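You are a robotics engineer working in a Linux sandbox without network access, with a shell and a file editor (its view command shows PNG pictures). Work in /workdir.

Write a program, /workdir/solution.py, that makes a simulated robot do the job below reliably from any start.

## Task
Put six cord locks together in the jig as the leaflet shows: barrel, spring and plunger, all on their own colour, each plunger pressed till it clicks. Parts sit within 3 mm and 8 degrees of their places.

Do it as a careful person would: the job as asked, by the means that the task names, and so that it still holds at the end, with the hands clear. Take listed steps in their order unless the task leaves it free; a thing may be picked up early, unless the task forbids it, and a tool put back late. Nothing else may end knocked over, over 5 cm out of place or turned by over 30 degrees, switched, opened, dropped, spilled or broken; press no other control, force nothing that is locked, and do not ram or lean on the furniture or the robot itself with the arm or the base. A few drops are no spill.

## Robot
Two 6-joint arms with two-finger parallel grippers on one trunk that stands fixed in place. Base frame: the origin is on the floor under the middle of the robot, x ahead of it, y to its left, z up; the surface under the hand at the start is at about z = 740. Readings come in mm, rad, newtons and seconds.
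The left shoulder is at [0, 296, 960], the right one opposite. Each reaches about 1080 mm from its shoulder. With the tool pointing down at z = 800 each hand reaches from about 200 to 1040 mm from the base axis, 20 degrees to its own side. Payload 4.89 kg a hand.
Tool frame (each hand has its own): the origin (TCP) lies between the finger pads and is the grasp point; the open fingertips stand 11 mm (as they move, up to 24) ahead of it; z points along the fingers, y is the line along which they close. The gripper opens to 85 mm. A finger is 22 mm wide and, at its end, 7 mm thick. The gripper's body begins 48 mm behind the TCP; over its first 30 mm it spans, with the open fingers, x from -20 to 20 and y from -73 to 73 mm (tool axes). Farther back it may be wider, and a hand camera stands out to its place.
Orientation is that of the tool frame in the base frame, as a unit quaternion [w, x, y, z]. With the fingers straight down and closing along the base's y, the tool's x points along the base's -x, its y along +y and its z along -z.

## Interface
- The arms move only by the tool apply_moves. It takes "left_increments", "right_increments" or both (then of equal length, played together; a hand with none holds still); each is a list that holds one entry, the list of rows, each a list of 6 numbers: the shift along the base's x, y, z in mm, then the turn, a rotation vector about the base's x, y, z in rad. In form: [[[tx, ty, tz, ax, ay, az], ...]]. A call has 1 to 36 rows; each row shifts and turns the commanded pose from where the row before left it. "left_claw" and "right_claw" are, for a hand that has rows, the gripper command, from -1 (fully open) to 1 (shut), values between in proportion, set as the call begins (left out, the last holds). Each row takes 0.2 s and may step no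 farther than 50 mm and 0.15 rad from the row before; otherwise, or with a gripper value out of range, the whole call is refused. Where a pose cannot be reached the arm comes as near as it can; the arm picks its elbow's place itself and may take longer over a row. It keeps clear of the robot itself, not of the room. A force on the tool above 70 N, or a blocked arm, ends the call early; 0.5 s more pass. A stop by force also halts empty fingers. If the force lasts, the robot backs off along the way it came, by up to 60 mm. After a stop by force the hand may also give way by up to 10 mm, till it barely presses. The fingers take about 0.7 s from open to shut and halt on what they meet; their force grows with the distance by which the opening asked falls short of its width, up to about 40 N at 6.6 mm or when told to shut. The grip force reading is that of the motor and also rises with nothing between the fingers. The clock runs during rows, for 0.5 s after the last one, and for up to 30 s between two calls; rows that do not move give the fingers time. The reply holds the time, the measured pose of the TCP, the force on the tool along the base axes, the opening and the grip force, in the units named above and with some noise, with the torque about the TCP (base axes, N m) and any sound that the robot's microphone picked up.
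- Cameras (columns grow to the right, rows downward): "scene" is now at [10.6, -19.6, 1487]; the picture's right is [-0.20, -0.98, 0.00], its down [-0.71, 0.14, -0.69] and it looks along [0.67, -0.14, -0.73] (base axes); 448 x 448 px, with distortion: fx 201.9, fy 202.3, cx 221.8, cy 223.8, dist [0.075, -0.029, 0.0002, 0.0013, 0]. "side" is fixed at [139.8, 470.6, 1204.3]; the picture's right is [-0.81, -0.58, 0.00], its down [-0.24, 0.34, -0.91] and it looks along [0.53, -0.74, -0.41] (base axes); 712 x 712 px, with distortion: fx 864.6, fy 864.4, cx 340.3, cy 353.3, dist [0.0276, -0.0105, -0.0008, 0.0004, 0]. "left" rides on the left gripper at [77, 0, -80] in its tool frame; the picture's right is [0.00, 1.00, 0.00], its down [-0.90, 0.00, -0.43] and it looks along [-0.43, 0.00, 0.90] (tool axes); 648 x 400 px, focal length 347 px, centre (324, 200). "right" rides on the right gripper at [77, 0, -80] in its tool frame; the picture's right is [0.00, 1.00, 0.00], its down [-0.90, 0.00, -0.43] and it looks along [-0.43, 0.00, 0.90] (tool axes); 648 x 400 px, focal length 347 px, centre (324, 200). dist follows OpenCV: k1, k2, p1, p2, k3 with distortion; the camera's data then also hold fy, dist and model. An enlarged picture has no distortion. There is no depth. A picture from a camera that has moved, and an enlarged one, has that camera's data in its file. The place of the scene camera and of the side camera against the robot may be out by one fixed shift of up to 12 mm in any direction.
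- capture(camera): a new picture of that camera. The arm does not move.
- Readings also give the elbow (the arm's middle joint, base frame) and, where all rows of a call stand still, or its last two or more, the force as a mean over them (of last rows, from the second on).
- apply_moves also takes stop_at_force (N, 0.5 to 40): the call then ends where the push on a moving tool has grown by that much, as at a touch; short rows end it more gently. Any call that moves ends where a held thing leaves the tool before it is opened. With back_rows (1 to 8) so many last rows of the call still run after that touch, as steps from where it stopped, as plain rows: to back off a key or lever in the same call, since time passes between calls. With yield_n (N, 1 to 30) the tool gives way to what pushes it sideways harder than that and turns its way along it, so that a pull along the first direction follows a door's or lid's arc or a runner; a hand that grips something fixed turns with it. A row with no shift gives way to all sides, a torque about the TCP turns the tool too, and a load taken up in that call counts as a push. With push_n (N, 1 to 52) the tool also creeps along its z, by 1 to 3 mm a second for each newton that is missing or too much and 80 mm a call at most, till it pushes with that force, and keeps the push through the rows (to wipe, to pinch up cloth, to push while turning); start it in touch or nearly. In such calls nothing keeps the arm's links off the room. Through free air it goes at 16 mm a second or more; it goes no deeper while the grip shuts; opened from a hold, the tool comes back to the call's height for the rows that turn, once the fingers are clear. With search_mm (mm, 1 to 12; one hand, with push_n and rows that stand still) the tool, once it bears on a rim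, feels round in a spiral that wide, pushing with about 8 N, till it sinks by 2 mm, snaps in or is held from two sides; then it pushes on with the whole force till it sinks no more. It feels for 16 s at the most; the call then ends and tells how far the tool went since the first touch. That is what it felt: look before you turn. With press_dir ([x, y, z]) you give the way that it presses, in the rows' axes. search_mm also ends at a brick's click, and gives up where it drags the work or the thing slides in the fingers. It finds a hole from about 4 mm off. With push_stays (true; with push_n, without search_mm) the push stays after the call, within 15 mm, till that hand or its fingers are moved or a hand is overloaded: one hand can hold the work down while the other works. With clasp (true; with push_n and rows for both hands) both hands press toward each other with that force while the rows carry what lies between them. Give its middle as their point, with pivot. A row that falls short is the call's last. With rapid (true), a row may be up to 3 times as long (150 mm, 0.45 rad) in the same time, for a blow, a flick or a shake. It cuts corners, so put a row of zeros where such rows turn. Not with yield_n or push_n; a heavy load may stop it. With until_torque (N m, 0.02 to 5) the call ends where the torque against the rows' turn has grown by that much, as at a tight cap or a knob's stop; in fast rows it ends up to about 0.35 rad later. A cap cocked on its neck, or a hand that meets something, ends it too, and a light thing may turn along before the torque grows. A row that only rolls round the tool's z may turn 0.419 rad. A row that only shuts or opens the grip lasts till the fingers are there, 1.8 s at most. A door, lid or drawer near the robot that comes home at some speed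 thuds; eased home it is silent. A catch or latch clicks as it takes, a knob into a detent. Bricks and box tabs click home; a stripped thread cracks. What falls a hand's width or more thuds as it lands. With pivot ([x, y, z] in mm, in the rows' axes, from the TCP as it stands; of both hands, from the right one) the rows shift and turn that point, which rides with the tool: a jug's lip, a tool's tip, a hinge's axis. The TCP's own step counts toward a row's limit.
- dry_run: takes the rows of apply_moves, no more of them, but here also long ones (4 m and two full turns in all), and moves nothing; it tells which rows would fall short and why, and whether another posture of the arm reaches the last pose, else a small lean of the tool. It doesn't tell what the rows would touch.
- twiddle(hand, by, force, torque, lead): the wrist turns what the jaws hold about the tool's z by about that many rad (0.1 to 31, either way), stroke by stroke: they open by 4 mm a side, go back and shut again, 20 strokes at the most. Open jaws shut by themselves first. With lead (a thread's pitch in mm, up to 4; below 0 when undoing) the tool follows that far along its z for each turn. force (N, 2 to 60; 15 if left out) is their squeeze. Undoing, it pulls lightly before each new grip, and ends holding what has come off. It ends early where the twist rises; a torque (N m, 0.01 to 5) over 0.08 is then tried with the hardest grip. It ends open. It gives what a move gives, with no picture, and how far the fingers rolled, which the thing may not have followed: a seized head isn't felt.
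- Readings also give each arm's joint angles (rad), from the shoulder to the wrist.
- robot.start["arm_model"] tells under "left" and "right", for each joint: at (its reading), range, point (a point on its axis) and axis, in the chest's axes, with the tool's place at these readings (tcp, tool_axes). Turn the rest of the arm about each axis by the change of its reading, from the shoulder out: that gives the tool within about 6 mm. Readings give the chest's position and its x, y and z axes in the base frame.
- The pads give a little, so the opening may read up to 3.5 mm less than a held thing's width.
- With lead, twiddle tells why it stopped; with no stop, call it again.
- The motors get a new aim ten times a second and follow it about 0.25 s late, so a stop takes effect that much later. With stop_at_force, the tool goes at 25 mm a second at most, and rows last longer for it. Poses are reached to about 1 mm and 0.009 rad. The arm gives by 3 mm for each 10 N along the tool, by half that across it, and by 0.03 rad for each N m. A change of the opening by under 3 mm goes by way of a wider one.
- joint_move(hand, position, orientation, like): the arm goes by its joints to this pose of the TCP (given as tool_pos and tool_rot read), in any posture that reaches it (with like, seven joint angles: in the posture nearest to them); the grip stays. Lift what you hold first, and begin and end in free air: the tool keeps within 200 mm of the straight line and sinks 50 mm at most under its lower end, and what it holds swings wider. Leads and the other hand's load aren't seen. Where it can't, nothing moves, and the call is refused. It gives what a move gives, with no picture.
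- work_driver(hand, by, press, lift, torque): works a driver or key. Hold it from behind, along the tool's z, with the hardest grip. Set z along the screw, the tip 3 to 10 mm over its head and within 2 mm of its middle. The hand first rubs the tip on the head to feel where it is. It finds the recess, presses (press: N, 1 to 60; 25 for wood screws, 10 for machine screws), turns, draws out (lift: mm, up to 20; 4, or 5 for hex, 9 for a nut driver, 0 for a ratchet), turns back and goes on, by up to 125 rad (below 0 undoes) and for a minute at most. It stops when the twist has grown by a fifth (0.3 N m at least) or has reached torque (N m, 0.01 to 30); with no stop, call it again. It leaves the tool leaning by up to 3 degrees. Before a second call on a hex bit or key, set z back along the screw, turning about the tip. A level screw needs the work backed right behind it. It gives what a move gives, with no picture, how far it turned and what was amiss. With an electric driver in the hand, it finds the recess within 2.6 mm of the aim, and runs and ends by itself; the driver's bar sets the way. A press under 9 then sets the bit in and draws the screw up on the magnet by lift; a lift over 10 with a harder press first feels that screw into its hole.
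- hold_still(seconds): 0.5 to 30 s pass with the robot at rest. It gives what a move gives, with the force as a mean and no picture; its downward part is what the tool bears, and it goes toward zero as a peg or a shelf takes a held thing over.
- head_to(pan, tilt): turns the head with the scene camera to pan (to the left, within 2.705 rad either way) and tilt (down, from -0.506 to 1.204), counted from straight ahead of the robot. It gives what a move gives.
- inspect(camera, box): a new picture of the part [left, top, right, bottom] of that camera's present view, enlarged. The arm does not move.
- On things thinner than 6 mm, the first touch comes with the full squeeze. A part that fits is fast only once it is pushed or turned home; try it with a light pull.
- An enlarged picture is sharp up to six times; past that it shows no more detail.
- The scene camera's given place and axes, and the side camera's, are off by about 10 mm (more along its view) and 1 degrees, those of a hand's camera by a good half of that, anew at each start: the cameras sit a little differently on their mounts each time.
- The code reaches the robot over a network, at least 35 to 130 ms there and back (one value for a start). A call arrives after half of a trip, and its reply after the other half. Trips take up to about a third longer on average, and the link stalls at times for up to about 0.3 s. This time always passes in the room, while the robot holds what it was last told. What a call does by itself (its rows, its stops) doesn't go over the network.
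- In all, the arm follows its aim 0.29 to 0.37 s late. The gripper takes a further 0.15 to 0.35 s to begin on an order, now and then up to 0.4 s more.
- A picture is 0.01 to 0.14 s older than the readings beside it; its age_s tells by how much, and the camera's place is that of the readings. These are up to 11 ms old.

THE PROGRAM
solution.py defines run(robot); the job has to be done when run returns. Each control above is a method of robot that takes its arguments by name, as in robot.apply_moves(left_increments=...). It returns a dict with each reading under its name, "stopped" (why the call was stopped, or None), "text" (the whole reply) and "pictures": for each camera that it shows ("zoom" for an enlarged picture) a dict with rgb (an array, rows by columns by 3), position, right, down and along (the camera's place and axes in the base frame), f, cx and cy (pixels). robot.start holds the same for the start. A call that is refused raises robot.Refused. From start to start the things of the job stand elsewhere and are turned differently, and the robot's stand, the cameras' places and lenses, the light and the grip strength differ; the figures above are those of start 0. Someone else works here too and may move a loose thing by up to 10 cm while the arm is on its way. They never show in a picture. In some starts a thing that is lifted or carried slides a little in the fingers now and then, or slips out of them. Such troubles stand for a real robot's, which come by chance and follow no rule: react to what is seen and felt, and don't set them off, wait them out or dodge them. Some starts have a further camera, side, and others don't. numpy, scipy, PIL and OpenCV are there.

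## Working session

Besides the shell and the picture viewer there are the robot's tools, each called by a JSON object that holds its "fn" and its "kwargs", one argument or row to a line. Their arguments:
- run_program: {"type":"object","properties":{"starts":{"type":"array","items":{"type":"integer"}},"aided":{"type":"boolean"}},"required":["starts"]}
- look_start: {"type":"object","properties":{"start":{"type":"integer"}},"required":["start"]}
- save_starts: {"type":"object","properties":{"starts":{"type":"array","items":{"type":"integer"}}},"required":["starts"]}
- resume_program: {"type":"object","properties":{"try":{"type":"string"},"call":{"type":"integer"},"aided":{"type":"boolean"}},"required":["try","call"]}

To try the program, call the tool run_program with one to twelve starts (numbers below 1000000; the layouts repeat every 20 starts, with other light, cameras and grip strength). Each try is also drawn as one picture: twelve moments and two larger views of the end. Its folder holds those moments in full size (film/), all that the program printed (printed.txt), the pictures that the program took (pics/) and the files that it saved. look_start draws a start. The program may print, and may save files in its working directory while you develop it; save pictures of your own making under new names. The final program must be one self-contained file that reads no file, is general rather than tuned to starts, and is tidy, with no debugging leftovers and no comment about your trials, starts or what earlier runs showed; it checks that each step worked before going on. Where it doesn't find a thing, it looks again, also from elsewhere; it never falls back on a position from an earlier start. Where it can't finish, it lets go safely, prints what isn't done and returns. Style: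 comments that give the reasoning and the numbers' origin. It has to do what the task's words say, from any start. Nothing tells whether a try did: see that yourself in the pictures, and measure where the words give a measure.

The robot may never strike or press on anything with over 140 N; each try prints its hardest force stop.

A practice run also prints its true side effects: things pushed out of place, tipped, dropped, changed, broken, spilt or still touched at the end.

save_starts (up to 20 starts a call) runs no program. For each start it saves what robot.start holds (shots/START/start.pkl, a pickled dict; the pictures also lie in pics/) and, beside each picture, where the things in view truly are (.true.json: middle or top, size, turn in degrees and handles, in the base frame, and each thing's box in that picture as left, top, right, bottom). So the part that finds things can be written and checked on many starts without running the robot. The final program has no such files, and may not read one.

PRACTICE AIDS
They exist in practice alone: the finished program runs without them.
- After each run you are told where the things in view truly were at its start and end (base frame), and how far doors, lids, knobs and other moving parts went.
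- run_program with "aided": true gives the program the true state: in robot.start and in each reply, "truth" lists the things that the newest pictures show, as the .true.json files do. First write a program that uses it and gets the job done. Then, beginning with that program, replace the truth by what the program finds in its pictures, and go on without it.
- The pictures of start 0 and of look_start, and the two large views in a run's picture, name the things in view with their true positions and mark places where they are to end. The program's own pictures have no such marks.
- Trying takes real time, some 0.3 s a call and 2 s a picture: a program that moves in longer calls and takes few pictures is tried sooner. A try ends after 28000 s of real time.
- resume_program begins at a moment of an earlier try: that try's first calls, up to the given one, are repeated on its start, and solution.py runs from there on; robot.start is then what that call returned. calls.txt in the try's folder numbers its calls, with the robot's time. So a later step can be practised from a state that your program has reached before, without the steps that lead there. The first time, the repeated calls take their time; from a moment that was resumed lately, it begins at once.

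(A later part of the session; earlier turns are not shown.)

View /workdir/tmp/ends.png

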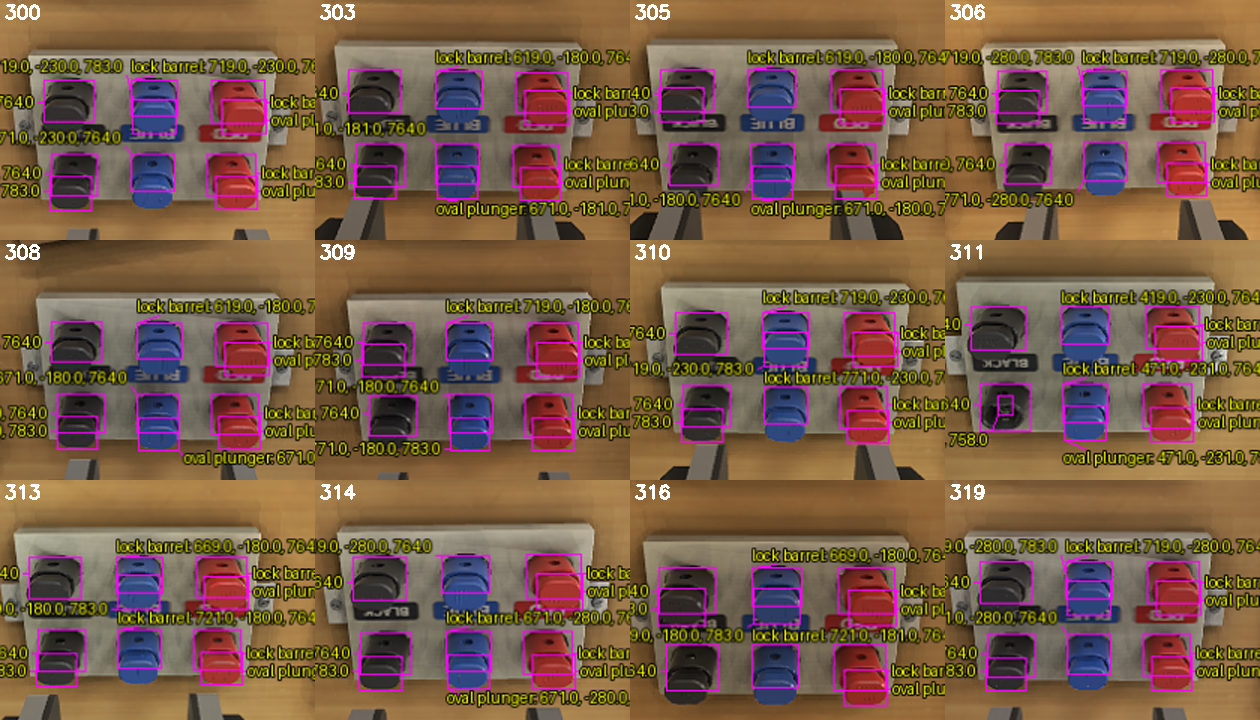

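```bash
cd /workdir && ls runs | tail -30; cat tools/ends.py; cat src/70_job.py
```

```text
028_start2
029_start2
029_start7
030_start212
030_start213
030_start214
030_start215
030_start216
030_start217
030_start218
030_start219
030_start220
030_start225
030_start229
030_start233
031_start11
031_start229
031_start6
032_start300
032_start303
032_start305
032_start306
032_start308
032_start309
032_start310
032_start311
032_start313
032_start314
032_start316
032_start319
import sys,glob,cv2,numpy as np
ims=[]
for d in sorted(glob.glob('runs/%s_start*'%sys.argv[1])):
    im=cv2.imread(d+'/film.png'); c=im[700:860,860:1070]
    c=cv2.resize(c,None,fx=1.5,fy=1.5,interpolation=cv2.INTER_CUBIC); cv2.putText(c,d.split('start')[1],(4,18),0,0.6,(255,255,255),2); ims.append(c)
while len(ims)%4: ims.append(ims[0]*0)
cv2.imwrite('tmp/ends.png',np.vstack([np.hstack(ims[i:i+4]) for i in range(0,len(ims),4)]))
# ------------------------------------------------------------------------------------------- the job

@dataclass(eq=False)
class Lock:
    colour: str
    pocket: np.ndarray
    has: int = 0  # how many of its parts are in

    def part(self, shape):
        """A part as it sits in this lock."""
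        return Part(shape, "steel" if shape is SPRING else self.colour, shifted(self.pocket, shape.seated * UP))

    def lacks(self):
        """The parts that are still to be put in, in their order."""
        return [self.part(shape) for shape in STEPS[self.has:]]


def read_labels(pictures, jig):
    """The six locks to be made, each of the colour of the label beside its pocket."""
    locks = []
    for y in POCKET_COLUMNS:
        points = level_grid(jig, (-5, 5), (y - 20, y + 20), JIG_TOP, 1)
        shades = mean_view(pictures, [picture.shades for picture in pictures], points)
        colour = max(COLOURS, key=lambda colour: np.nanmean(likeness(shades, colour)))
        locks += [Lock(colour, jig @ flat_pose(x, y, 0, 90 * DEG)) for x in POCKET_ROWS]
    if {lock.colour for lock in locks} != set(COLOURS):
        raise Stuck("the jig's labels could not be read")
    return locks


class Job:
    """Looks for the parts, handles them, and keeps track of how far each lock has come."""

    def __init__(self, hand):
        self.hand = hand
        self.held = None  # the part in the fingers, in the tool's frame
        self.gripped = 0.0  # the fingers' opening on it
        jig, pictures = calibrate(hand, spot_jig(hand))
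        self.locks = read_labels(pictures, jig)
        overviews = []
        for yaw in (-90, 0):  # from high up, to see where the table ends
            hand.move(tool_pose(to_world(jig, 330 * UP), yaw * DEG), rest=2)
            overviews.append(hand.picture())
        self.bench = Bench(jig, overviews)
        self.planner = Planner(hand, self.bench)

    def record(self, lock, count):
        """Note how many of a lock's parts are in."""
        lock.has = count
        self.bench.seated = [lock.part(shape) for lock in self.locks for shape in STEPS[:lock.has]]

    # ---- moving

    def mind_grip(self):
        """The fingers shut further on a part that twists or leaves them; 2.5 mm is well above the noise."""
        before, self.gripped = self.gripped, self.hand.opening
        if self.held is not None and abs(self.gripped - before) > 2.5:
            raise Missed(f"the {self.held} has slipped")

    def follow(self, *legs, rest=0):
        arrived = self.hand.follow(*legs, rest=rest)
        self.mind_grip()
        if not arrived:
            raise Missed(f"the hand was stopped ({self.hand.reply['stopped']})")

    def rise(self):
        goal = self.planner.above(self.hand.pose, self.hand.opening)
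        if goal[2, 3] - self.hand.pose[2, 3] > 5:
            self.follow(self.hand.linkage.path(self.hand.pose, goal))

    def travel(self, goal):
        self.follow(*self.planner.route(goal), rest=2)

    def lower(self, position, force=4, step=5):
        """Go to a position below, ready to stop at a touch. Gives how far above it a touch came."""
        touched = self.hand.feel(position - self.hand.pose[:3, 3], force, step)
        self.mind_grip()
        return self.hand.pose[2, 3] - position[2] if touched else 0.0

    def hover(self, position, tolerance):
        """Go exactly to a position below, where nothing should be in the way."""
        if self.lower(position) > 5:
            raise Missed("something is in the hand's way")
        self.hand.settle(position, tolerance)
        self.mind_grip()

    # ---- looking

    def close_up(self, point, colour):
        """An enlarged picture without the seated parts that hide, or could pass for, a part at a point."""
        picture = self.hand.picture(point, 70 if colour == "steel" else 105)
        for part in self.bench.seated:
            nearer = np.linalg.norm((part.middle - picture.eye)[:2]) < np.linalg.norm((point - picture.eye)[:2])
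            if part.shape is not SPRING and (nearer or part.colour == colour):
                picture.hide(to_world(part.pose, part.shape.points), 1)
        return picture

    def examine(self, spot, colour):
        """The part of a colour at a spot, from two close views or, in doubt, four; None if there is none."""
        bench, pictures, part, share = self.bench, [], None, 0.0
        while len(pictures) < 2 or len(pictures) < 4 and LIKELY < share < SURE:
            tool = self.planner.viewpoint(spot, pictures)
            if tool is None:
                break
            self.travel(tool)
            pictures.append(self.close_up(spot, colour))
            if len(pictures) % 2 == 0:
                part, share = recognise(pictures, colour, spot, bench.height)
        # What seems to lie inside the jig or the block is only a pattern on it.
        if share < ENOUGH or bench.solid_distance(to_world(part.pose, part.shape.points)).min() < -3:
            return None
        # The table's height is known better than a part's; all other floors are at least 4 mm higher.
        gap = part.foot - bench.height
        return part.at(shifted(part.pose, -gap * UP)) if gap < 2 else part

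    def missing(self):
        """The names of the parts that are still needed and have not been found."""
        needed = Counter(str(part) for lock in self.locks for part in lock.lacks())
        return list((needed - Counter(map(str, self.bench.loose))).elements())

    def survey(self, shift, yaw):
        """Overlapping pictures of the whole bench, from 250 mm above it."""
        pictures = []
        # A picture covers about 500 by 300 mm. A pose that is out of reach is drawn in toward the jig.
        for lane, y in enumerate((-225, -70, 90, 255)):
            for x in (-175, -55, 65)[::-1 if lane % 2 else 1]:
                tools = (tool_pose(to_world(self.bench.jig, np.add(shift, (x * inward, y * inward, 170))), yaw)
                         for inward in (1, 0.9, 0.8, 0.7))
                tool = next((tool for tool in tools if self.planner.reaches(tool, OPEN)), None)
                if tool is not None:
                    self.travel(tool)
                    pictures.append(self.hand.picture())
        for picture, part in product(pictures, self.bench.seated):
            picture.hide(to_world(part.pose, part.shape.points), 2)
        return pictures

    def take_stock(self):
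        """Find the loose parts. While some are missing, look again from other places."""
        bench = self.bench
        self.hand.set_opening(OPEN)
        for shift, yaw in (((0, 0, 0), 0), ((-50, 60, 0), 0), ((-20, 20, 0), 90 * DEG)):
            pictures = self.survey(shift, yaw)
            bench.map_table(pictures)
            for colour in bench.usual:
                for spot in bench.spots(pictures, colour)[:20]:
                    known = any(part.colour == colour and part.distance(spot) < 3 for part in bench.loose)
                    if not known and any(name.startswith(colour) for name in self.missing()):
                        bench.add(self.examine(spot, colour))
            bench.map_clutter(pictures)
            if not self.missing():
                break

    def check(self, lock):
        """Look into a lock from above, take out what sits amiss, and note which parts are in."""
        mouth = to_world(lock.pocket, RIM * UP)
        for _ in range(3):
            tool = self.planner.overhead(mouth)
            if tool is None:
                raise Stuck("the arm can't bring its camera over the jig")
            self.travel(tool)
            picture = self.hand.picture(mouth, 50)
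            barrel = confirm(lock.part(BARREL), picture, 1.5)
            content = barrel and look_into(barrel, picture)
            if content in ("nothing", "spring"):
                return self.record(lock, 1 + (content == "spring"))
            if content and not lock.lacks():  # its plunger has clicked
                return None
            if not lock.lacks() or not self.uncover(lock) and not content:
                break
        return self.record(lock, 0)

    # ---- handling

    def pick(self, grasp):
        """Close the fingers on a part."""
        hand, part = self.hand, grasp.part
        self.bench.loose.remove(part)
        hand.set_opening(grasp.opening)
        self.travel(self.planner.above(part.pose @ grasp.hold, grasp.opening))
        # A last look, as someone may have moved it. The open fingers leave at least 3.5 mm a side.
        part = confirm(part, self.close_up(part.middle, part.colour), 2.5)
        if part is None:
            raise Missed(f"the {grasp.part} is no longer where it was")
        tool = part.pose @ grasp.hold
        top = to_world(part.pose, part.shape.points)[:, 2].max() - self.bench.height
        self.hover(tool[:3, 3] + (top + 5 - self.planner.height(tool, grasp.opening)) * UP, 0.9)
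        if self.lower(tool[:3, 3], step=2) > 3:
            raise Missed(f"the fingers met something beside the {part}")
        hand.settle(tool[:3, 3], 0.9)
        hand.set_opening(0)
        if not -3.5 < hand.opening - grasp.width < 2:  # the pads give by up to 3.5 mm
            raise Missed(f"the {part} is not in the fingers")
        self.take(part, grasp.hold)

    def take(self, part, hold):
        """Note how a part sits in the fingers, which centre it and turn it true as they shut."""
        self.held, self.gripped = part.at(np.linalg.inv(self.hand.pose) @ part.pose), self.hand.opening
        self.held.pose[:3, :3], self.held.pose[1, 3] = hold[:3, :3].T, 0

    def carry(self, goal):
        """Bring the held part over a pose. Gives the position of the tool with the part in that pose."""
        tool = goal @ np.linalg.inv(self.held.pose)
        self.rise()
        self.travel(self.planner.above(tool, self.hand.opening))
        return tool[:3, 3]

    def let_go(self):
        """Open the fingers by no more than the planner has left room for, and rise."""
        self.held = None
        self.hand.set_opening(self.hand.opening + 7)
        self.rise()

    def set_down(self, goal):
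        """Put the held part on the table, by feel, and see how it has come to rest."""
        position = self.carry(goal)
        if not self.lower(position + 7 * UP):
            self.lower(position - 15 * UP, force=2.5, step=1)
        spot, colour = to_world(self.hand.pose, self.held.middle), self.held.colour
        self.let_go()
        self.hand.set_opening(OPEN)
        part = self.examine(spot, colour)
        if part is None:
            raise Missed("a part is not where it was put down")
        part.parked = part.tilt < 10 * DEG
        self.bench.add(part)

    def put_back(self):
        """Put the held part on a free place, the way up that it hangs."""
        planner, opening = self.planner, self.hand.opening
        part, hold = self.held.at(self.hand.pose @ self.held.pose), np.linalg.inv(self.held.pose)
        goals = [goal for goal in resting_poses(part, part.tilt, planner.free_places())
                 if planner.reaches(goal @ hold, opening + 7)]
        if not goals:
            raise Stuck(f"the {part} can't be put back")
        self.set_down(max(goals, key=lambda goal: min(planner.room(goal @ hold, opening, opening + 7, None), 5)
                          - planner.effort(goal @ hold)))

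    def scoop(self, spring, tool):
        """Lift a spring out of the pocket that it lies in, and lay it on the jig beside that."""
        hand, bench = self.hand, self.bench
        bench.loose.remove(spring)
        # So slight a hold bears no long way: the spring goes to the nearest free strip between the pockets.
        places = to_world(bench.jig, lattice((-20, 20), (-26, 26), JIG_TOP + 5))
        place = places[np.argmin(np.linalg.norm(places - spring.middle, axis=1)
                                 + [100 * any(part.distance(place) < 25 for part in bench.loose) for place in places])]
        x, y, _ = place - to_world(tool, (0, 0, tip_depth(0)))
        hand.set_opening(11)
        self.travel(self.planner.above(tool, hand.opening))
        self.hover(tool[:3, 3], 0.45)
        self.lower(tool[:3, 3] - 16 * UP, force=8, step=1)
        hand.send([(0, 0, -1.5, 0, 0, 0)] * 4 + [np.zeros(6)] * 2)  # about 15 N wedge the corners in
        hand.set_opening(7.8)  # a harder squeeze would pop the spring out of so slight a hold
        hand.send([np.zeros(6)] * 2 + [(0, 0, 0.9, 0, 0, 0)] * 22)
        self.follow([shifted(tool, (x * share, y * share, 4)) for share in np.linspace(0, 1, 12)])
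        self.lower(tool[:3, 3] + (x, y, -3), force=2.5, step=1)
        self.let_go()
        hand.set_opening(OPEN)
        if not bench.add(self.examine(place, "steel") or self.examine(spring.middle, "steel")):
            raise Missed("a spring has got away")

    def move_aside(self, part):
        """Move a part toward a free place. Tells whether there was a way to take hold of it."""
        grasp = self.planner.ferry(part)
        if grasp:
            self.pick(grasp)
            self.set_down(grasp.goal)
            return True
        for lock in self.locks:
            sunk = part.shape is SPRING and lock.has == 0 and lock.part(BARREL).distance(part.middle) < 0
            tool = self.planner.scoop(part, lock.pocket) if sunk else None
            if tool is not None:
                self.scoop(part, tool)
                return True
        return False

    def uncover(self, lock):
        """Pinch just over a barrel's rim, and put aside what sticks out of it. Tells whether anything did."""
        hand = self.hand
        hand.set_opening(38)  # wider than a part's length
        tool = tool_pose(to_world(lock.pocket, (RIM + 1.5 + tip_depth(0)) * UP), yaw_of(lock.pocket))
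        self.travel(self.planner.above(tool, hand.opening))
        self.lower(tool[:3, 3], step=2)
        hand.set_opening(0)
        if hand.opening < 4:  # a spring is 9 mm wide, a plunger 13 at least
            self.jog(tool[:3, 3] - 12 * UP)
            return False
        part = lock.part(PLUNGER if hand.opening > 13 else SPRING)
        self.take(part.at(shifted(lock.pocket, RIM * UP)), np.linalg.inv(lock.pocket) @ tool)
        self.put_back()
        return True

    def jog(self, position):
        """Rattle a barrel in its 10 mm deep pocket, so that a spring on the edge of its well drops in."""
        hand = self.hand
        hand.set_opening(34)
        if not self.lower(position, step=2):
            hand.set_opening(0)
            along = 1.5 * hand.pose[:3, 0]
            hand.send([np.r_[shift, 0, 0, 0] for shift in (5 * UP, along, -2 * along, 2 * along, -2 * along, along)])
        self.let_go()

    def insert(self, shape, home):
        """Bring the held part from just over its seat into it. Tells whether it got there."""
        hand = self.hand
        if shape is SPRING:
            # The fingers don't fit into the barrel: they stop over its rim, and the spring drops.
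            home = np.r_[home[:2], self.bench.height + RIM + 1.5 + tip_depth(shape.width)]
            if self.lower(home, step=1) > 2:
                return False
            hand.settle(home, 0.45)
            return True
        # The arm gives by 3 mm for each 10 N, so the aim lies beyond the seat. A plunger clicks at 5 N.
        hand.heard = ""
        for force in (10, 20):
            short = self.lower(home - 9 * UP, force, step=1) - 9
            if "snap" in hand.heard if shape is PLUNGER else short < 2.5:
                return True
        return False

    def fit(self, grasp, lock):
        """Put a part into its place in a lock."""
        hand, shape = self.hand, grasp.part.shape
        self.pick(grasp)
        before = hand.picture(to_world(hand.pose, self.held.middle), 60)
        home = self.carry(grasp.goal)
        edge = JIG_TOP if shape is BARREL else RIM
        over = home + (self.bench.height + edge + 5 - grasp.part.at(grasp.goal).foot) * UP
        self.hover(over, 0.6)
        # The chamfers take up about 2 mm, so a part that has slid farther would jam on the edge.
        if slide(self.held, before, hand.picture(to_world(hand.pose, self.held.middle), 60)) > 1.9:
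            print(f"The {grasp.part} has slid in the fingers and is taken afresh.")
            return self.put_back()
        if not self.insert(shape, home):
            raise Missed(f"the {grasp.part} does not go into its place")
        self.let_go()
        step = lock.has + 1
        self.record(lock, step)
        self.check(lock)
        if lock.has < step:
            raise Missed(f"the {grasp.part} is not in its place")

    # ---- the order of work

    def advance(self, locks):
        """Put the next part into one of some locks, or move a part so that this becomes possible."""
        bench = self.bench
        nearest = sorted(bench.loose, key=lambda part: np.linalg.norm(part.middle - bench.jig[:3, 3]))
        # The jig is cleared first, while there is the most room on it: a finger needs 12 mm beside a barrel.
        hindering = [part for part in nearest if any(part.gap(lock.part(BARREL)) < 12 for lock in locks)]
        if any(map(self.move_aside, sorted(hindering, key=lambda part: -part.foot))):
            return True
        awkward = []
        for lock in locks:
            if any(part.gap(lock.part(BARREL)) < 2 for part in hindering):
                continue
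            place = lock.lacks()[0]
            if place.shape is SPRING:
                goals = [shifted(lock.pocket, (RIM + 4) * UP) @ attitude(yaw, 0) for yaw in range(0, 360, 15)]
            else:
                goals = [place.pose @ attitude(yaw, 0) for yaw in (0, 180)]
            for part in (part for part in nearest if str(part) == str(place)):
                grasp = part.tilt < 10 * DEG and self.planner.grasp(part, goals, exact=True)
                if grasp:
                    self.fit(grasp, lock)
                    return True
                awkward.append(part)
        # What lies down or is hard to get at goes to a free place; failing that, what stands within
        # the open fingers' reach of it does.
        neighbours = [part for part in nearest if any(part.gap(other) < 40 for other in awkward + hindering)]
        return any(self.move_aside(part) for part in dict.fromkeys(awkward + neighbours)
                   if not part.parked and part not in hindering)

    def recover(self):
        """Empty the hand, then see what is in the unfinished locks and what lies about."""
        if self.held is not None and self.hand.opening > 4:
            self.put_back()
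        self.let_go()
        for lock in self.locks:
            if 0 < lock.has < len(STEPS):
                self.check(lock)
        self.take_stock()

    def work(self):
        """All barrels, then all springs, then all plungers, as the leaflet has it."""
        def turn(lock):  # a lock that has come to three dead ends waits until the others are done
            return dead_ends[lock] // 3, lock.has

        unsure, dead_ends = True, Counter()
        for _ in range(70):  # 18 parts, each moved up to three times, and some mishaps
            locks = [lock for lock in self.locks if lock.lacks() and dead_ends[lock] < 5]
            if not locks:
                break
            due = [lock for lock in locks if turn(lock) == min(map(turn, locks))]
            try:
                if unsure:
                    self.recover()
                    unsure = False
                elif not self.advance(due):
                    dead_ends.update(due)
                    self.bench.loose, unsure = [], True  # forget what was seen, and look afresh
            except Missed as mishap:
                print(f"Looking again, as {mishap}.")
                unsure = True
        for lock in self.locks:
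            if not lock.lacks():
                self.check(lock)

    def withdraw(self):
        """Leave the hand empty and well above the bench."""
        if self.held is not None:
            self.lower(np.r_[self.hand.pose[:2, 3], self.bench.height], force=3, step=2)
        self.let_go()
        self.travel(tool_pose(to_world(self.bench.jig, (-60, 0, 250)), 0))


def park_left(robot):
    """Put the left hand beside its shoulder, out of the right arm's way."""
    shift = np.array([350, 520, 1100]) - robot.start["left_tool_pos"]
    rows = int(np.linalg.norm(shift) / 35) + 1
    reply = robot.apply_moves(left_increments=[[[*(shift / rows).tolist(), 0, 0, 0]] * rows])
    if reply["left_tool_pos"][1] < 296:  # still nearer the middle than its shoulder
        raise Stuck("the left hand can't get out of the way")


def run(robot):
    try:
        park_left(robot)
        job = Job(Hand(robot))
    except (Stuck, robot.Refused) as reason:
        print(f"Nothing is done: {reason}.")
        return
    for task in (job.work, job.withdraw):
        try:
            task()
        except (Stuck, Missed, robot.Refused) as reason:
            print(f"Stopped: {reason}.")
    lacking = [f"the {part.shape.name} of a {lock.colour} lock" for lock in job.locks for part in lock.lacks()]
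    print("Not done: " + ", ".join(lacking) + "." if lacking else "All six cord locks are put together.")
```

```bash
cd /workdir && cat src/50_bench.py src/60_plan.py
```

```text
# ------------------------------------------------------------------------------- the map of the bench

CELL = 2.0
MAP_X, MAP_Y = (-380, 236), (-540, 500)  # the hand's range round the jig, in the jig's frame
CLUTTER_TOP = 15.0  # no tray's rim is higher
BLOCK = (34, 66, 16)  # half sizes and height of the wooden block with six holes
TABS = (14, 93, 6)  # the same for the tabs and screws that hold the jig down


def hole_distance(x, y):
    """How far places on the block lie outside the nearest hole: 10 wide, at pitches of 34 and 44."""
    return np.hypot(abs(x) - 17, y - 44 * np.clip(np.round(y / 44), -1, 1)) - 5


def block_pattern(x, y):
    """The wooden block is told from the table only by its holes."""
    return np.where((abs(x) < 30) & (abs(y) < 60), hole_distance(x, y) > 0, np.nan)


def tints(picture):
    return picture.shades[..., ::2] - picture.shades[..., 1:2]


def mean_view(pictures, images, points):
    """The mean of what the pictures' images show at a 2-D array of points; NaN if none sees it."""
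    seen = np.array([picture.sample(image, points) for picture, image in zip(pictures, images)])
    count = np.isfinite(seen).sum(0)
    return np.where(count > 0, np.nansum(seen, 0) / np.maximum(count, 1), np.nan).astype(np.float32)


def distance_map(mask):
    """The distance from each cell to a mask, in mm; below zero inside it."""
    return CELL * np.where(mask, 0.5 - distance_transform_edt(mask), distance_transform_edt(~mask) - 0.5)


def opened(mask, diameter):
    """A mask of cells without the bits that are narrower than `diameter` mm."""
    return cv2.morphologyEx(mask.astype(np.uint8), cv2.MORPH_OPEN, disc(diameter / CELL)) > 0


class Bench:
    """Where the parts are, and what else the hand has to keep clear of."""

    def __init__(self, jig, overviews):
        self.jig, self.height, self.overviews = jig, jig[2, 3], overviews
        self.loose, self.seated = [], []
        # The wood's colour is taken from a strip round the jig.
        beside = to_world(jig, rectangle_edges((70, 110), 4, 0)[0])[None]
        self.wood = np.nanmedian(mean_view(overviews, map(tints, overviews), beside)[0], 0)
        self.boxes = [(jig, (*JIG_HALF, JIG_TOP)), (jig, TABS)]
        self.hollows = [(jig, pocket_distance)]
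        x, y, _ = abs(to_local(jig, self.grid(0))).transpose(2, 0, 1)
        self.usual = dict.fromkeys(COLOURS + ("steel",), (x < 12) & (y < JIG_HALF[1]))  # the labels and their print
        self.map_table([])
        self.clutter = np.full(self.table.shape, 100.0)

    def add(self, part):
        """Note a loose part, if one was found. It replaces whatever was thought to be in its place."""
        if part is not None:
            self.loose = [other for other in self.loose if other.gap(part) > -2] + [part]
        return part is not None

    def grid(self, z):
        return level_grid(self.jig, MAP_X, MAP_Y, z, CELL)

    def read(self, field, points):
        cells = (to_local(self.jig, points)[..., :2] - (MAP_X[0], MAP_Y[0])) / CELL
        return map_coordinates(field, np.moveaxis(cells, -1, 0), order=1, mode="nearest")

    def wood_share(self, pictures, z):
        """For each cell at a height, the share of the views that see bare wood through it."""
        images = []
        for picture in pictures:
            redder, bluer = abs(tints(picture) - self.wood).transpose(2, 0, 1)
            images.append((bluer < 0.17) & ((redder < 0.12) | (picture.rgb[..., 0] > 245)))  # red clips in sunlight
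        return mean_view(pictures, images, self.grid(z))

    def map_table(self, pictures):
        """Find the table top. Where it ends, behind the jig or to its right, something tall may stand."""
        wood = ~opened(~opened(self.wood_share(self.overviews + pictures, 0) > 0.2, 10), 32)  # parts leave no bays
        x, y = np.arange(*MAP_X, CELL), np.arange(*MAP_Y, CELL)
        far = np.max(np.where(wood, x[:, None], -np.inf), 0)
        # The leaflet stands askew by up to 35 mm; wood that ends much nearer only ends at a tray.
        far = np.clip(far, np.median(far[abs(y) < 150]) - 35, x[-2])
        right = np.median(y[wood.argmax(1)][abs(x) < 100])
        low = (x[:, None] <= far) & (y >= right)
        self.table = low & np.maximum.accumulate(wood, 0)
        self.tall = distance_map(~low)
        # The leaflet leans back by 68 mm for each 100 of height; bottles and boxes stand beyond 215.
        self.taller = distance_map((x[:, None] > np.clip(215, far, far + 60)) | (y < right))

    def leeway(self, points):
        """How near some points come to the wall, the leaflet or what stands beside it."""
        height = np.clip((points[:, 2] - self.height) / 100, 0, 1)
        return np.min((1 - height) * self.read(self.tall, points) + height * self.read(self.taller, points))

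    def map_clutter(self, pictures):
        """Find the trays' rims, the block and whatever else is neither wood nor a known part."""
        for picture, part in product(pictures, self.loose):
            picture.hide(to_world(part.pose, part.shape.points), 2)
        self.usual = {colour: cv2.dilate(self.votes(pictures, colour), disc(3)) for colour in self.usual}
        del self.boxes[2:], self.hollows[1:]
        wood = self.wood_share(pictures, 10)
        self.bare = distance_map(~(wood >= 0.3) | ~self.table)
        other = (wood < 0.3) & self.table & (self.box_distance(self.grid(0)) > 5)
        self.clutter = distance_map(opened(other, 6) & (self.bare > -16))  # farther in lies a tray's floor
        details = [picture.shades[..., 0] - blurred(picture.shades[..., 0], 10) for picture in pictures]
        score, block = match_pattern(lambda points: 100 * mean_view(pictures, details, points), block_pattern,
                                     shifted(self.jig, BLOCK[2] * UP), 260, np.arange(-90, 90, 3) * DEG, CELL)
        if score > 0.6:
            block = shifted(block, -BLOCK[2] * UP)
            self.boxes.append((block, BLOCK))
            self.hollows.append((block, hole_distance))

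    def votes(self, pictures, colour):
        """For each cell, how much the views agree that something of a colour is there."""
        if colour == "steel":  # seen from 250 mm, at about 1.2 pixels a mm
            images, sigma = [2.7 * coils(picture.shades, 1.2) for picture in pictures], 2.5
        else:
            images, sigma = [likeness(picture.shades, colour) for picture in pictures], 5
        # The views of a part coincide only at its own height, so three heights are tried.
        return np.max([blurred(np.nan_to_num(mean_view(pictures, images, self.grid(z))), sigma / CELL)
                       for z in (8, 16, 24)], 0)

    def spots(self, pictures, colour):
        """Places that show something of a colour; first those where the last survey showed no such thing."""
        votes = self.votes(pictures, colour)
        news = votes - 0.6 * self.usual[colour]
        peaks = (votes > 0.4) & (news == cv2.dilate(news, disc(20 / CELL))) & self.table & (self.tall > 5)
        return self.grid(14)[peaks][np.argsort(-news[peaks])]

    def box_distance(self, points):
        distances = []
        for pose, (half_x, half_y, top) in self.boxes:
            x, y, z = np.moveaxis(to_local(pose, points), -1, 0)
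            distances.append(slab_distance(slab_distance(abs(x) - half_x, abs(y) - half_y), z - top))
        return np.min(distances, 0)

    def solid_distance(self, points):
        """How far points lie outside the jig and the block, with their pockets and holes left out."""
        distance = self.box_distance(points)
        for pose, hollow in self.hollows:  # the holes are about as deep as the pockets
            x, y, z = np.moveaxis(to_local(pose, points), -1, 0)
            distance = np.maximum(distance, np.minimum(-hollow(x, y), z - POCKET_FLOOR))
        return distance

    def room(self, points, but=()):
        """How near each of some points comes to the jig, the clutter or a part, leaving out some parts."""
        distances = [self.solid_distance(points),
                     slab_distance(self.read(self.clutter, points), points[:, 2] - self.height - CLUTTER_TOP)]
        low, high = points.min(0) - 30, points.max(0) + 30
        distances += [part.distance(points) for part in self.loose + self.seated
                      if part not in but and np.all((low < part.middle) & (part.middle < high))]
        return np.min(distances, 0)
# ----------------------------------------------------------------------------- paths, views and grasps

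HEADROOM = 62.0  # over the table; a finished lock, the highest thing on it, measures 57
CARRY = HEADROOM + 26  # a held barrel hangs 21 mm below the fingertips
LEANS = (0, 15, -15, 25, -25, 35, -35, 40, -40, 45, -45, 50, -50, 55, -55)  # degrees


@dataclass
class Grasp:
    part: Part
    hold: np.ndarray  # the tool's pose in the part's frame
    width: float
    opening: float
    goal: np.ndarray  # the pose that the part is to be brought to
    cost: float = 0.0


def pinches(part, exact):
    """Nearly level lines along which the fingers can shut on a part: (line, width, contact, cost).

    The contact is a row of points, 0.5 mm apart. Exact pinches are square to the part.
    """
    shape, axis = part.shape, part.pose[:3, 2]
    turns, ways = np.arange(0, 360, 90 if exact else 22.5), []
    if shape is SPRING:  # it is round, so the turns can begin with a level line
        turns = np.arange(0, 360, 15) + np.arctan2(part.pose[2, 1], part.pose[2, 0]) / DEG
    for (length, width, bottom, top, _), turn in product(shape.slabs, turns):
        # Flat sides turn a part true to the fingers. Round ends don't, and held askew it may twist.
        cost = 0 if length == width or turn % 180 == 0 else 0.8 if turn % 90 == 0 else 3
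        ways.append(((part.pose @ attitude(turn, 0))[:3, 1], width + (length - width) * abs(np.sin(turn * DEG)),
                     np.arange(bottom + 1, top - 0.9, 0.5)[:, None] * axis, cost))
    if abs(axis[2]) < 0.5:  # a part that lies can also be held by its ends
        across = within(shape.slabs[0][1] / 2 - 1, 0.5)[:, None] * unit(np.cross(axis, UP))
        ways += [(side * axis, 2 * shape.top, across, 0.8) for side in (-1, 1)]
    return [way for way in ways if abs(way[0][2]) < 0.4]


def tip_height(tools, widths):
    """The height of the lowest corner of the open fingertips, for many tool poses."""
    x, y, z, height = tools[:, 2].T
    return height + tip_depth(20) * z - 11 * abs(x) - (widths / 2 + 11) * abs(y)


def holds_on(part, exact):
    """Ways to hold a part: the tool's poses, the widths gripped, and costs. Exact ones don't lean."""
    points = to_world(part.pose, part.shape.points) - part.middle
    aside, rise, _ = lattice(within(21, 1.5), np.arange(*np.percentile(points[:, 2], (0, 100)), 1.5), 0).T
    found = []
    for (line, width, contact, cost), lean in product(pinches(part, exact), [0] if exact else LEANS):
        level = unit(np.cross(line, UP))
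        upward = np.cross(level, line)
        tool = pose_of(turn=lean * DEG * line)
        tool[:3, :3] = tool[:3, :3] @ np.c_[-level, line, -upward]
        tool[:3, 3] = -tip_depth(width) * tool[:3, 2]
        tips = np.outer(aside, level) + np.outer(rise - tip_height(tool[None], width), upward / upward[2])
        # A good hold has 6 mm of contact, in the pads' middle and over the part's.
        x, _, z = np.moveaxis((contact - tips[:, None]) @ tool[:3, :3], -1, 0)
        shares = np.clip(np.minimum(11 - abs(x), -z) / 4, 0, 1)  # contact counts fully 4 mm inside the pads
        firm = shares.sum(1) / 2
        off_centre = (abs(np.sum(shares * x, 1)) + abs(shares @ contact @ level)) / np.maximum(2 * firm, 1)
        costs = (cost + np.maximum(6 - firm, 0) / 3 + off_centre / 12
                 + abs(points[:, 2].max() - rise - part.shape.grip) / 15)
        # A plunger can be held by its stem only where the fingers stay clear of its head.
        x, _, z = np.moveaxis((points[abs(points @ line) > width / 2 + 0.5] - tips[:, None]) @ tool[:3, :3], -1, 0)
        usable = (firm > 2) & ~np.any((abs(x) < 12) & (z < 1), 1)
        found += [(shifted(tool, part.middle + tip), width, cost) for tip, cost in zip(tips[usable], costs[usable])]
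    return map(np.array, zip(*found))


@cache
def viewpoints():
    """Poses that show the origin from 14 to 50 degrees off the vertical, their rays, and costs."""
    leans = [(0, 0)] + [size * DEG * np.array([np.cos(way), np.sin(way)])
                        for size in (15, 30, 45) for way in np.arange(8) * np.pi / 4]
    choices = product(np.arange(8) * np.pi / 4, leans, (215, 280), (-170, 0, 170))
    tools = np.array([viewing_pose(tool_pose((0, 0, 0), yaw, lean), np.zeros(3), distance, across)
                      for yaw, lean, distance, across in choices])
    eyes = (tools @ CAMERA)[:, :3, 3]
    slant = np.arccos(unit(eyes)[:, 2])
    costs = abs(slant - 28 * DEG) + (np.linalg.norm(eyes, axis=1) - 215) / 60
    usable = abs(slant - 32 * DEG) < 18 * DEG
    return tools[usable], unit(eyes)[usable], costs[usable]


def resting_poses(part, tilt, places):
    """Poses, at all yaws, in which a part rests at a tilt on some places."""
    # Turned over about its own x, an upside-down part comes to lie on its flat side.
    axis = unit(np.cross(UP, part.pose[:3, 2])) if 1e-4 < part.tilt < 170 * DEG else part.pose[:3, 0]
    turned = pose_of(turn=(tilt - part.tilt) * axis) @ shifted(part.pose, -part.middle)
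    return [flat_pose(*(place - part.at(turned).foot * UP), yaw * DEG) @ turned
            for place, yaw in product(places, range(0, 360, 30))]


class Planner:
    """Chooses poses and paths that the arm reaches without touching anything."""

    def __init__(self, hand, bench):
        self.hand, self.bench = hand, bench

    def fits(self, tool, opening):
        """Whether the arm reaches a pose with its links clear of the table, the wall and the leaflet."""
        solution = self.hand.linkage.solve(tool)
        if solution is None or any(min(a[2], b[2]) - radius < self.bench.height + HEADROOM
                                   for a, b, radius in solution[1][:-1]):
            return False
        bodies = [(np.linspace(a, b, 6), radius + 10) for a, b, radius in solution[1]]
        bodies.append((to_world(tool, hand_points(round(opening))), 5))
        return all(self.bench.leeway(points) > margin for points, margin in bodies)

    def height(self, tool, opening):
        """The height of the hand's lowest point over the table."""
        return to_world(tool, hand_points(round(opening)))[:, 2].min() - self.bench.height

    def above(self, tool, opening):
        """A pose raised to where a held part passes over everything."""
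        return shifted(tool, max(CARRY - self.height(tool, opening), 0) * UP)

    def passable(self, start, end, opening):
        """Whether the straight way between two poses is within reach and over everything."""
        return all(self.fits(pose, opening) and self.height(pose, opening) > HEADROOM
                   for pose in self.hand.linkage.path(start, end)[::-1])

    def home(self, tool):
        """The upright pose over the jig with a tool's yaw; the hand can turn freely there."""
        return tool_pose(to_world(self.bench.jig, (-20, 0, CARRY + 30)), yaw_and_lean(tool)[0])

    def reaches(self, tool, opening):
        """Whether the hand can get to a pose, coming from over the jig."""
        return (self.fits(tool, opening) and self.fits(self.home(tool), opening)
                and self.passable(self.home(tool), self.above(tool, opening), opening))

    def route(self, goal):
        """Paths to a pose that the arm reaches: straight if that is clear, else by way of the jig."""
        start, direct = self.hand.pose, self.passable(self.hand.pose, goal, self.hand.opening)
        stops = [start, goal] if direct else [start, self.home(start), self.home(goal), goal]
        return [self.hand.linkage.path(a, b) for a, b in zip(stops, stops[1:])]

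    def effort(self, tools):
        """A cost for leaning the tool and, much less, for turning it from where it is."""
        return 3 * np.arccos(np.clip(-tools[..., 2, 2], -1, 1)) - 0.1 * tools[..., :3, 0] @ self.hand.pose[:3, 0]

    def viewpoint(self, point, earlier):
        """A pose that shows a point obliquely and, if the arm can, 35 degrees away from earlier views."""
        tools, rays, costs = viewpoints()
        for picture in earlier:
            apart = np.arccos(np.clip(rays @ unit(picture.eye - point), -1, 1))
            costs = costs + np.interp(apart, np.array([15, 20, 35]) * DEG, (1e3, 3, 0))
        # Whatever stands within 10 mm of the line of sight may hide something of a part there.
        there = [part for part in self.bench.loose if part.distance(point) < 3]
        clear = np.min([self.bench.room(point + length * rays, there) for length in (22, 30, 40, 52)], 0)
        costs = costs + self.effort(tools) + np.clip(10 - clear, 0, 15) / 3
        for k in np.argsort(costs)[:np.sum(costs < 100)]:
            tool = shifted(tools[k], point)
            if self.height(tool, OPEN) > HEADROOM + 5 and self.reaches(tool, OPEN):
                return tool
        return None

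    def room(self, tool, width, opening, part):
        """How near the hand comes to anything but a part while it opens or shuts on it."""
        points = to_world(tool, np.vstack([hand_points(round(width)), hand_points(round(opening))]))
        return self.bench.room(points[points[:, 2] < points[:, 2].min() + HEADROOM + 10], [part]).min()

    def grasp(self, part, goals, exact=False):
        """The best grasp that brings a part to one of some equally tilted poses, or None."""
        tools, widths, costs = holds_on(part, exact)
        holds = np.linalg.inv(part.pose) @ tools
        # At the goal, the part has to meet the floor before the fingers do.
        usable = tip_height(goals[0] @ holds, widths) > part.at(goals[0]).foot + 0.8
        for ends in (tools, goals[0] @ holds):  # leant by over 62 degrees, the wrist would meet the table
            costs = costs + self.effort(ends) / 2
            usable &= (-ends[:, 2, 2] > np.cos(62 * DEG)) & (abs(ends[:, 2, 1]) < 0.4)
            usable &= (ends @ CAMERA)[:, 2, 3] > self.bench.height + 36  # the camera's housing reaches 25 mm lower
        best, least, hopeless = None, np.inf, set()
        for k in np.flatnonzero(usable)[np.argsort(costs[usable])]:
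            tool, hold, width, way = tools[k], holds[k], widths[k], tools[k, :3, :3].tobytes()
            if costs[k] >= least or way in hopeless:
                continue
            # Wide open fingers forgive more, narrow ones fit into tighter places. The arm is true to 1 mm.
            cost, opening = min((np.interp(self.room(tool, width, width + play, part), (1.1, 1.2, 4), (1e3, 1.4, 0))
                                 + costs[k] + (14 - play) / 20, width + play) for play in (14, 7))
            if cost < min(least, 100):
                ends = sorted(goals, key=lambda goal: -round((goal @ hold)[:3, 1] @ tool[:3, 1], 3))
                goal = next((goal for goal in (ends if self.reaches(tool, opening) else ())
                             if self.room(goal @ hold, width, width + 7, part) > 0.5
                             and self.reaches(goal @ hold, width + 7)), None)
                if goal is None:
                    hopeless.add(way)
                else:
                    best, least = Grasp(part, hold, width, opening, goal, cost), cost
        return best

    def free_places(self):
        """Up to three points on bare stretches of the table near the jig, where the hand can work."""
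        bench, places = self.bench, []
        points = bench.grid(0)[::5, ::5].reshape(-1, 3)
        free = np.min([bench.read(bench.bare, points), bench.box_distance(points)]
                      + [other.distance(points + 5 * UP) for other in bench.loose], 0)
        # 45 mm all round leave room for the open fingers; beyond that, the nearer the jig the better.
        score = np.minimum(free, 45) - np.linalg.norm(points - bench.jig[:3, 3], axis=1) / 30
        for point in points[np.argsort(-score)[:300]]:
            if len(places) < 3 and all(np.linalg.norm(point - place) > 60 for place in places):
                if all(self.reaches(tool_pose(point + 40 * UP, yaw * DEG), 45) for yaw in (-90, 0, 90)):
                    places.append(point)
        if not places:
            raise Stuck("there is no free place on the table")
        return places

    def stand_up(self, part, places):
        """A grasp that stands a part on one of some places, or None. A spring may stand on either end."""
        tilts = (0, np.pi) if part.shape is SPRING and part.tilt > 45 * DEG else (0,)
        grasps = [self.grasp(part, resting_poses(part, tilt, places)) for tilt in tilts]
        return min(filter(None, grasps), key=lambda grasp: grasp.cost, default=None)

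    def ferry(self, part):
        """A grasp that stands a part on a free place, or lays it where it can then be stood up; or None."""
        places = self.free_places()
        grasp = self.stand_up(part, places)
        for place in places:
            if grasp is None and part.tilt > 45 * DEG:
                lying = resting_poses(part, 90 * DEG, [place])
                goals = [goal for goal in lying if self.stand_up(part.at(goal), places)]
                grasp = self.grasp(part, goals) if goals else None
        return grasp

    def scoop(self, spring, pocket):
        """A pose with the fingertips' corners 3 mm over a pocket that a spring lies in, or None.

        The fingers are too wide to stand beside the spring. Leant by 45 degrees, and at least 47
        degrees to the pocket's length, their corners reach just below the spring's middle.
        """
        axis = spring.pose[:3, 2] @ pocket[:3, :3]
        slant = wrapped(np.arctan2(axis[1], axis[0]), np.pi)
        best, most = None, 1.0
        for turn in np.copysign(max(abs(slant), 47 * DEG), slant) + np.array([0, np.pi]):
            tool = flat_pose(0, 0, 0, yaw_of(pocket) + turn) @ tool_pose((0, 0, 0), 0, (0, 45 * DEG))
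            corners = to_world(tool, lattice((-11, 11), 0, tip_depth(0)))
            tool = shifted(tool, to_world(pocket, (JIG_TOP + 3) * UP) - corners[corners[:, 2].argmin()])
            points = to_world(tool, hand_points(11))
            room = self.bench.room(points[points[:, 2] > self.bench.height + JIG_TOP + 15] - 9 * UP, [spring]).min()
            if room > most and self.reaches(tool, 18):
                best, most = tool, room
        return best

    def overhead(self, point):
        """A pose that shows a point from straight above, or None."""
        turns = [flat_pose(0, 0, 0, yaw) @ tool_pose((0, 0, 0), 0, (0, 17.3 * DEG))  # 17.3: the ray's own slant
                 for yaw in (yaw_and_lean(self.hand.pose)[0], 0, 90 * DEG, -90 * DEG)]
        tools = [viewing_pose(turned, point, 165) for turned in turns]
        return next((tool for tool in tools if self.reaches(tool, self.hand.opening)), None)
```

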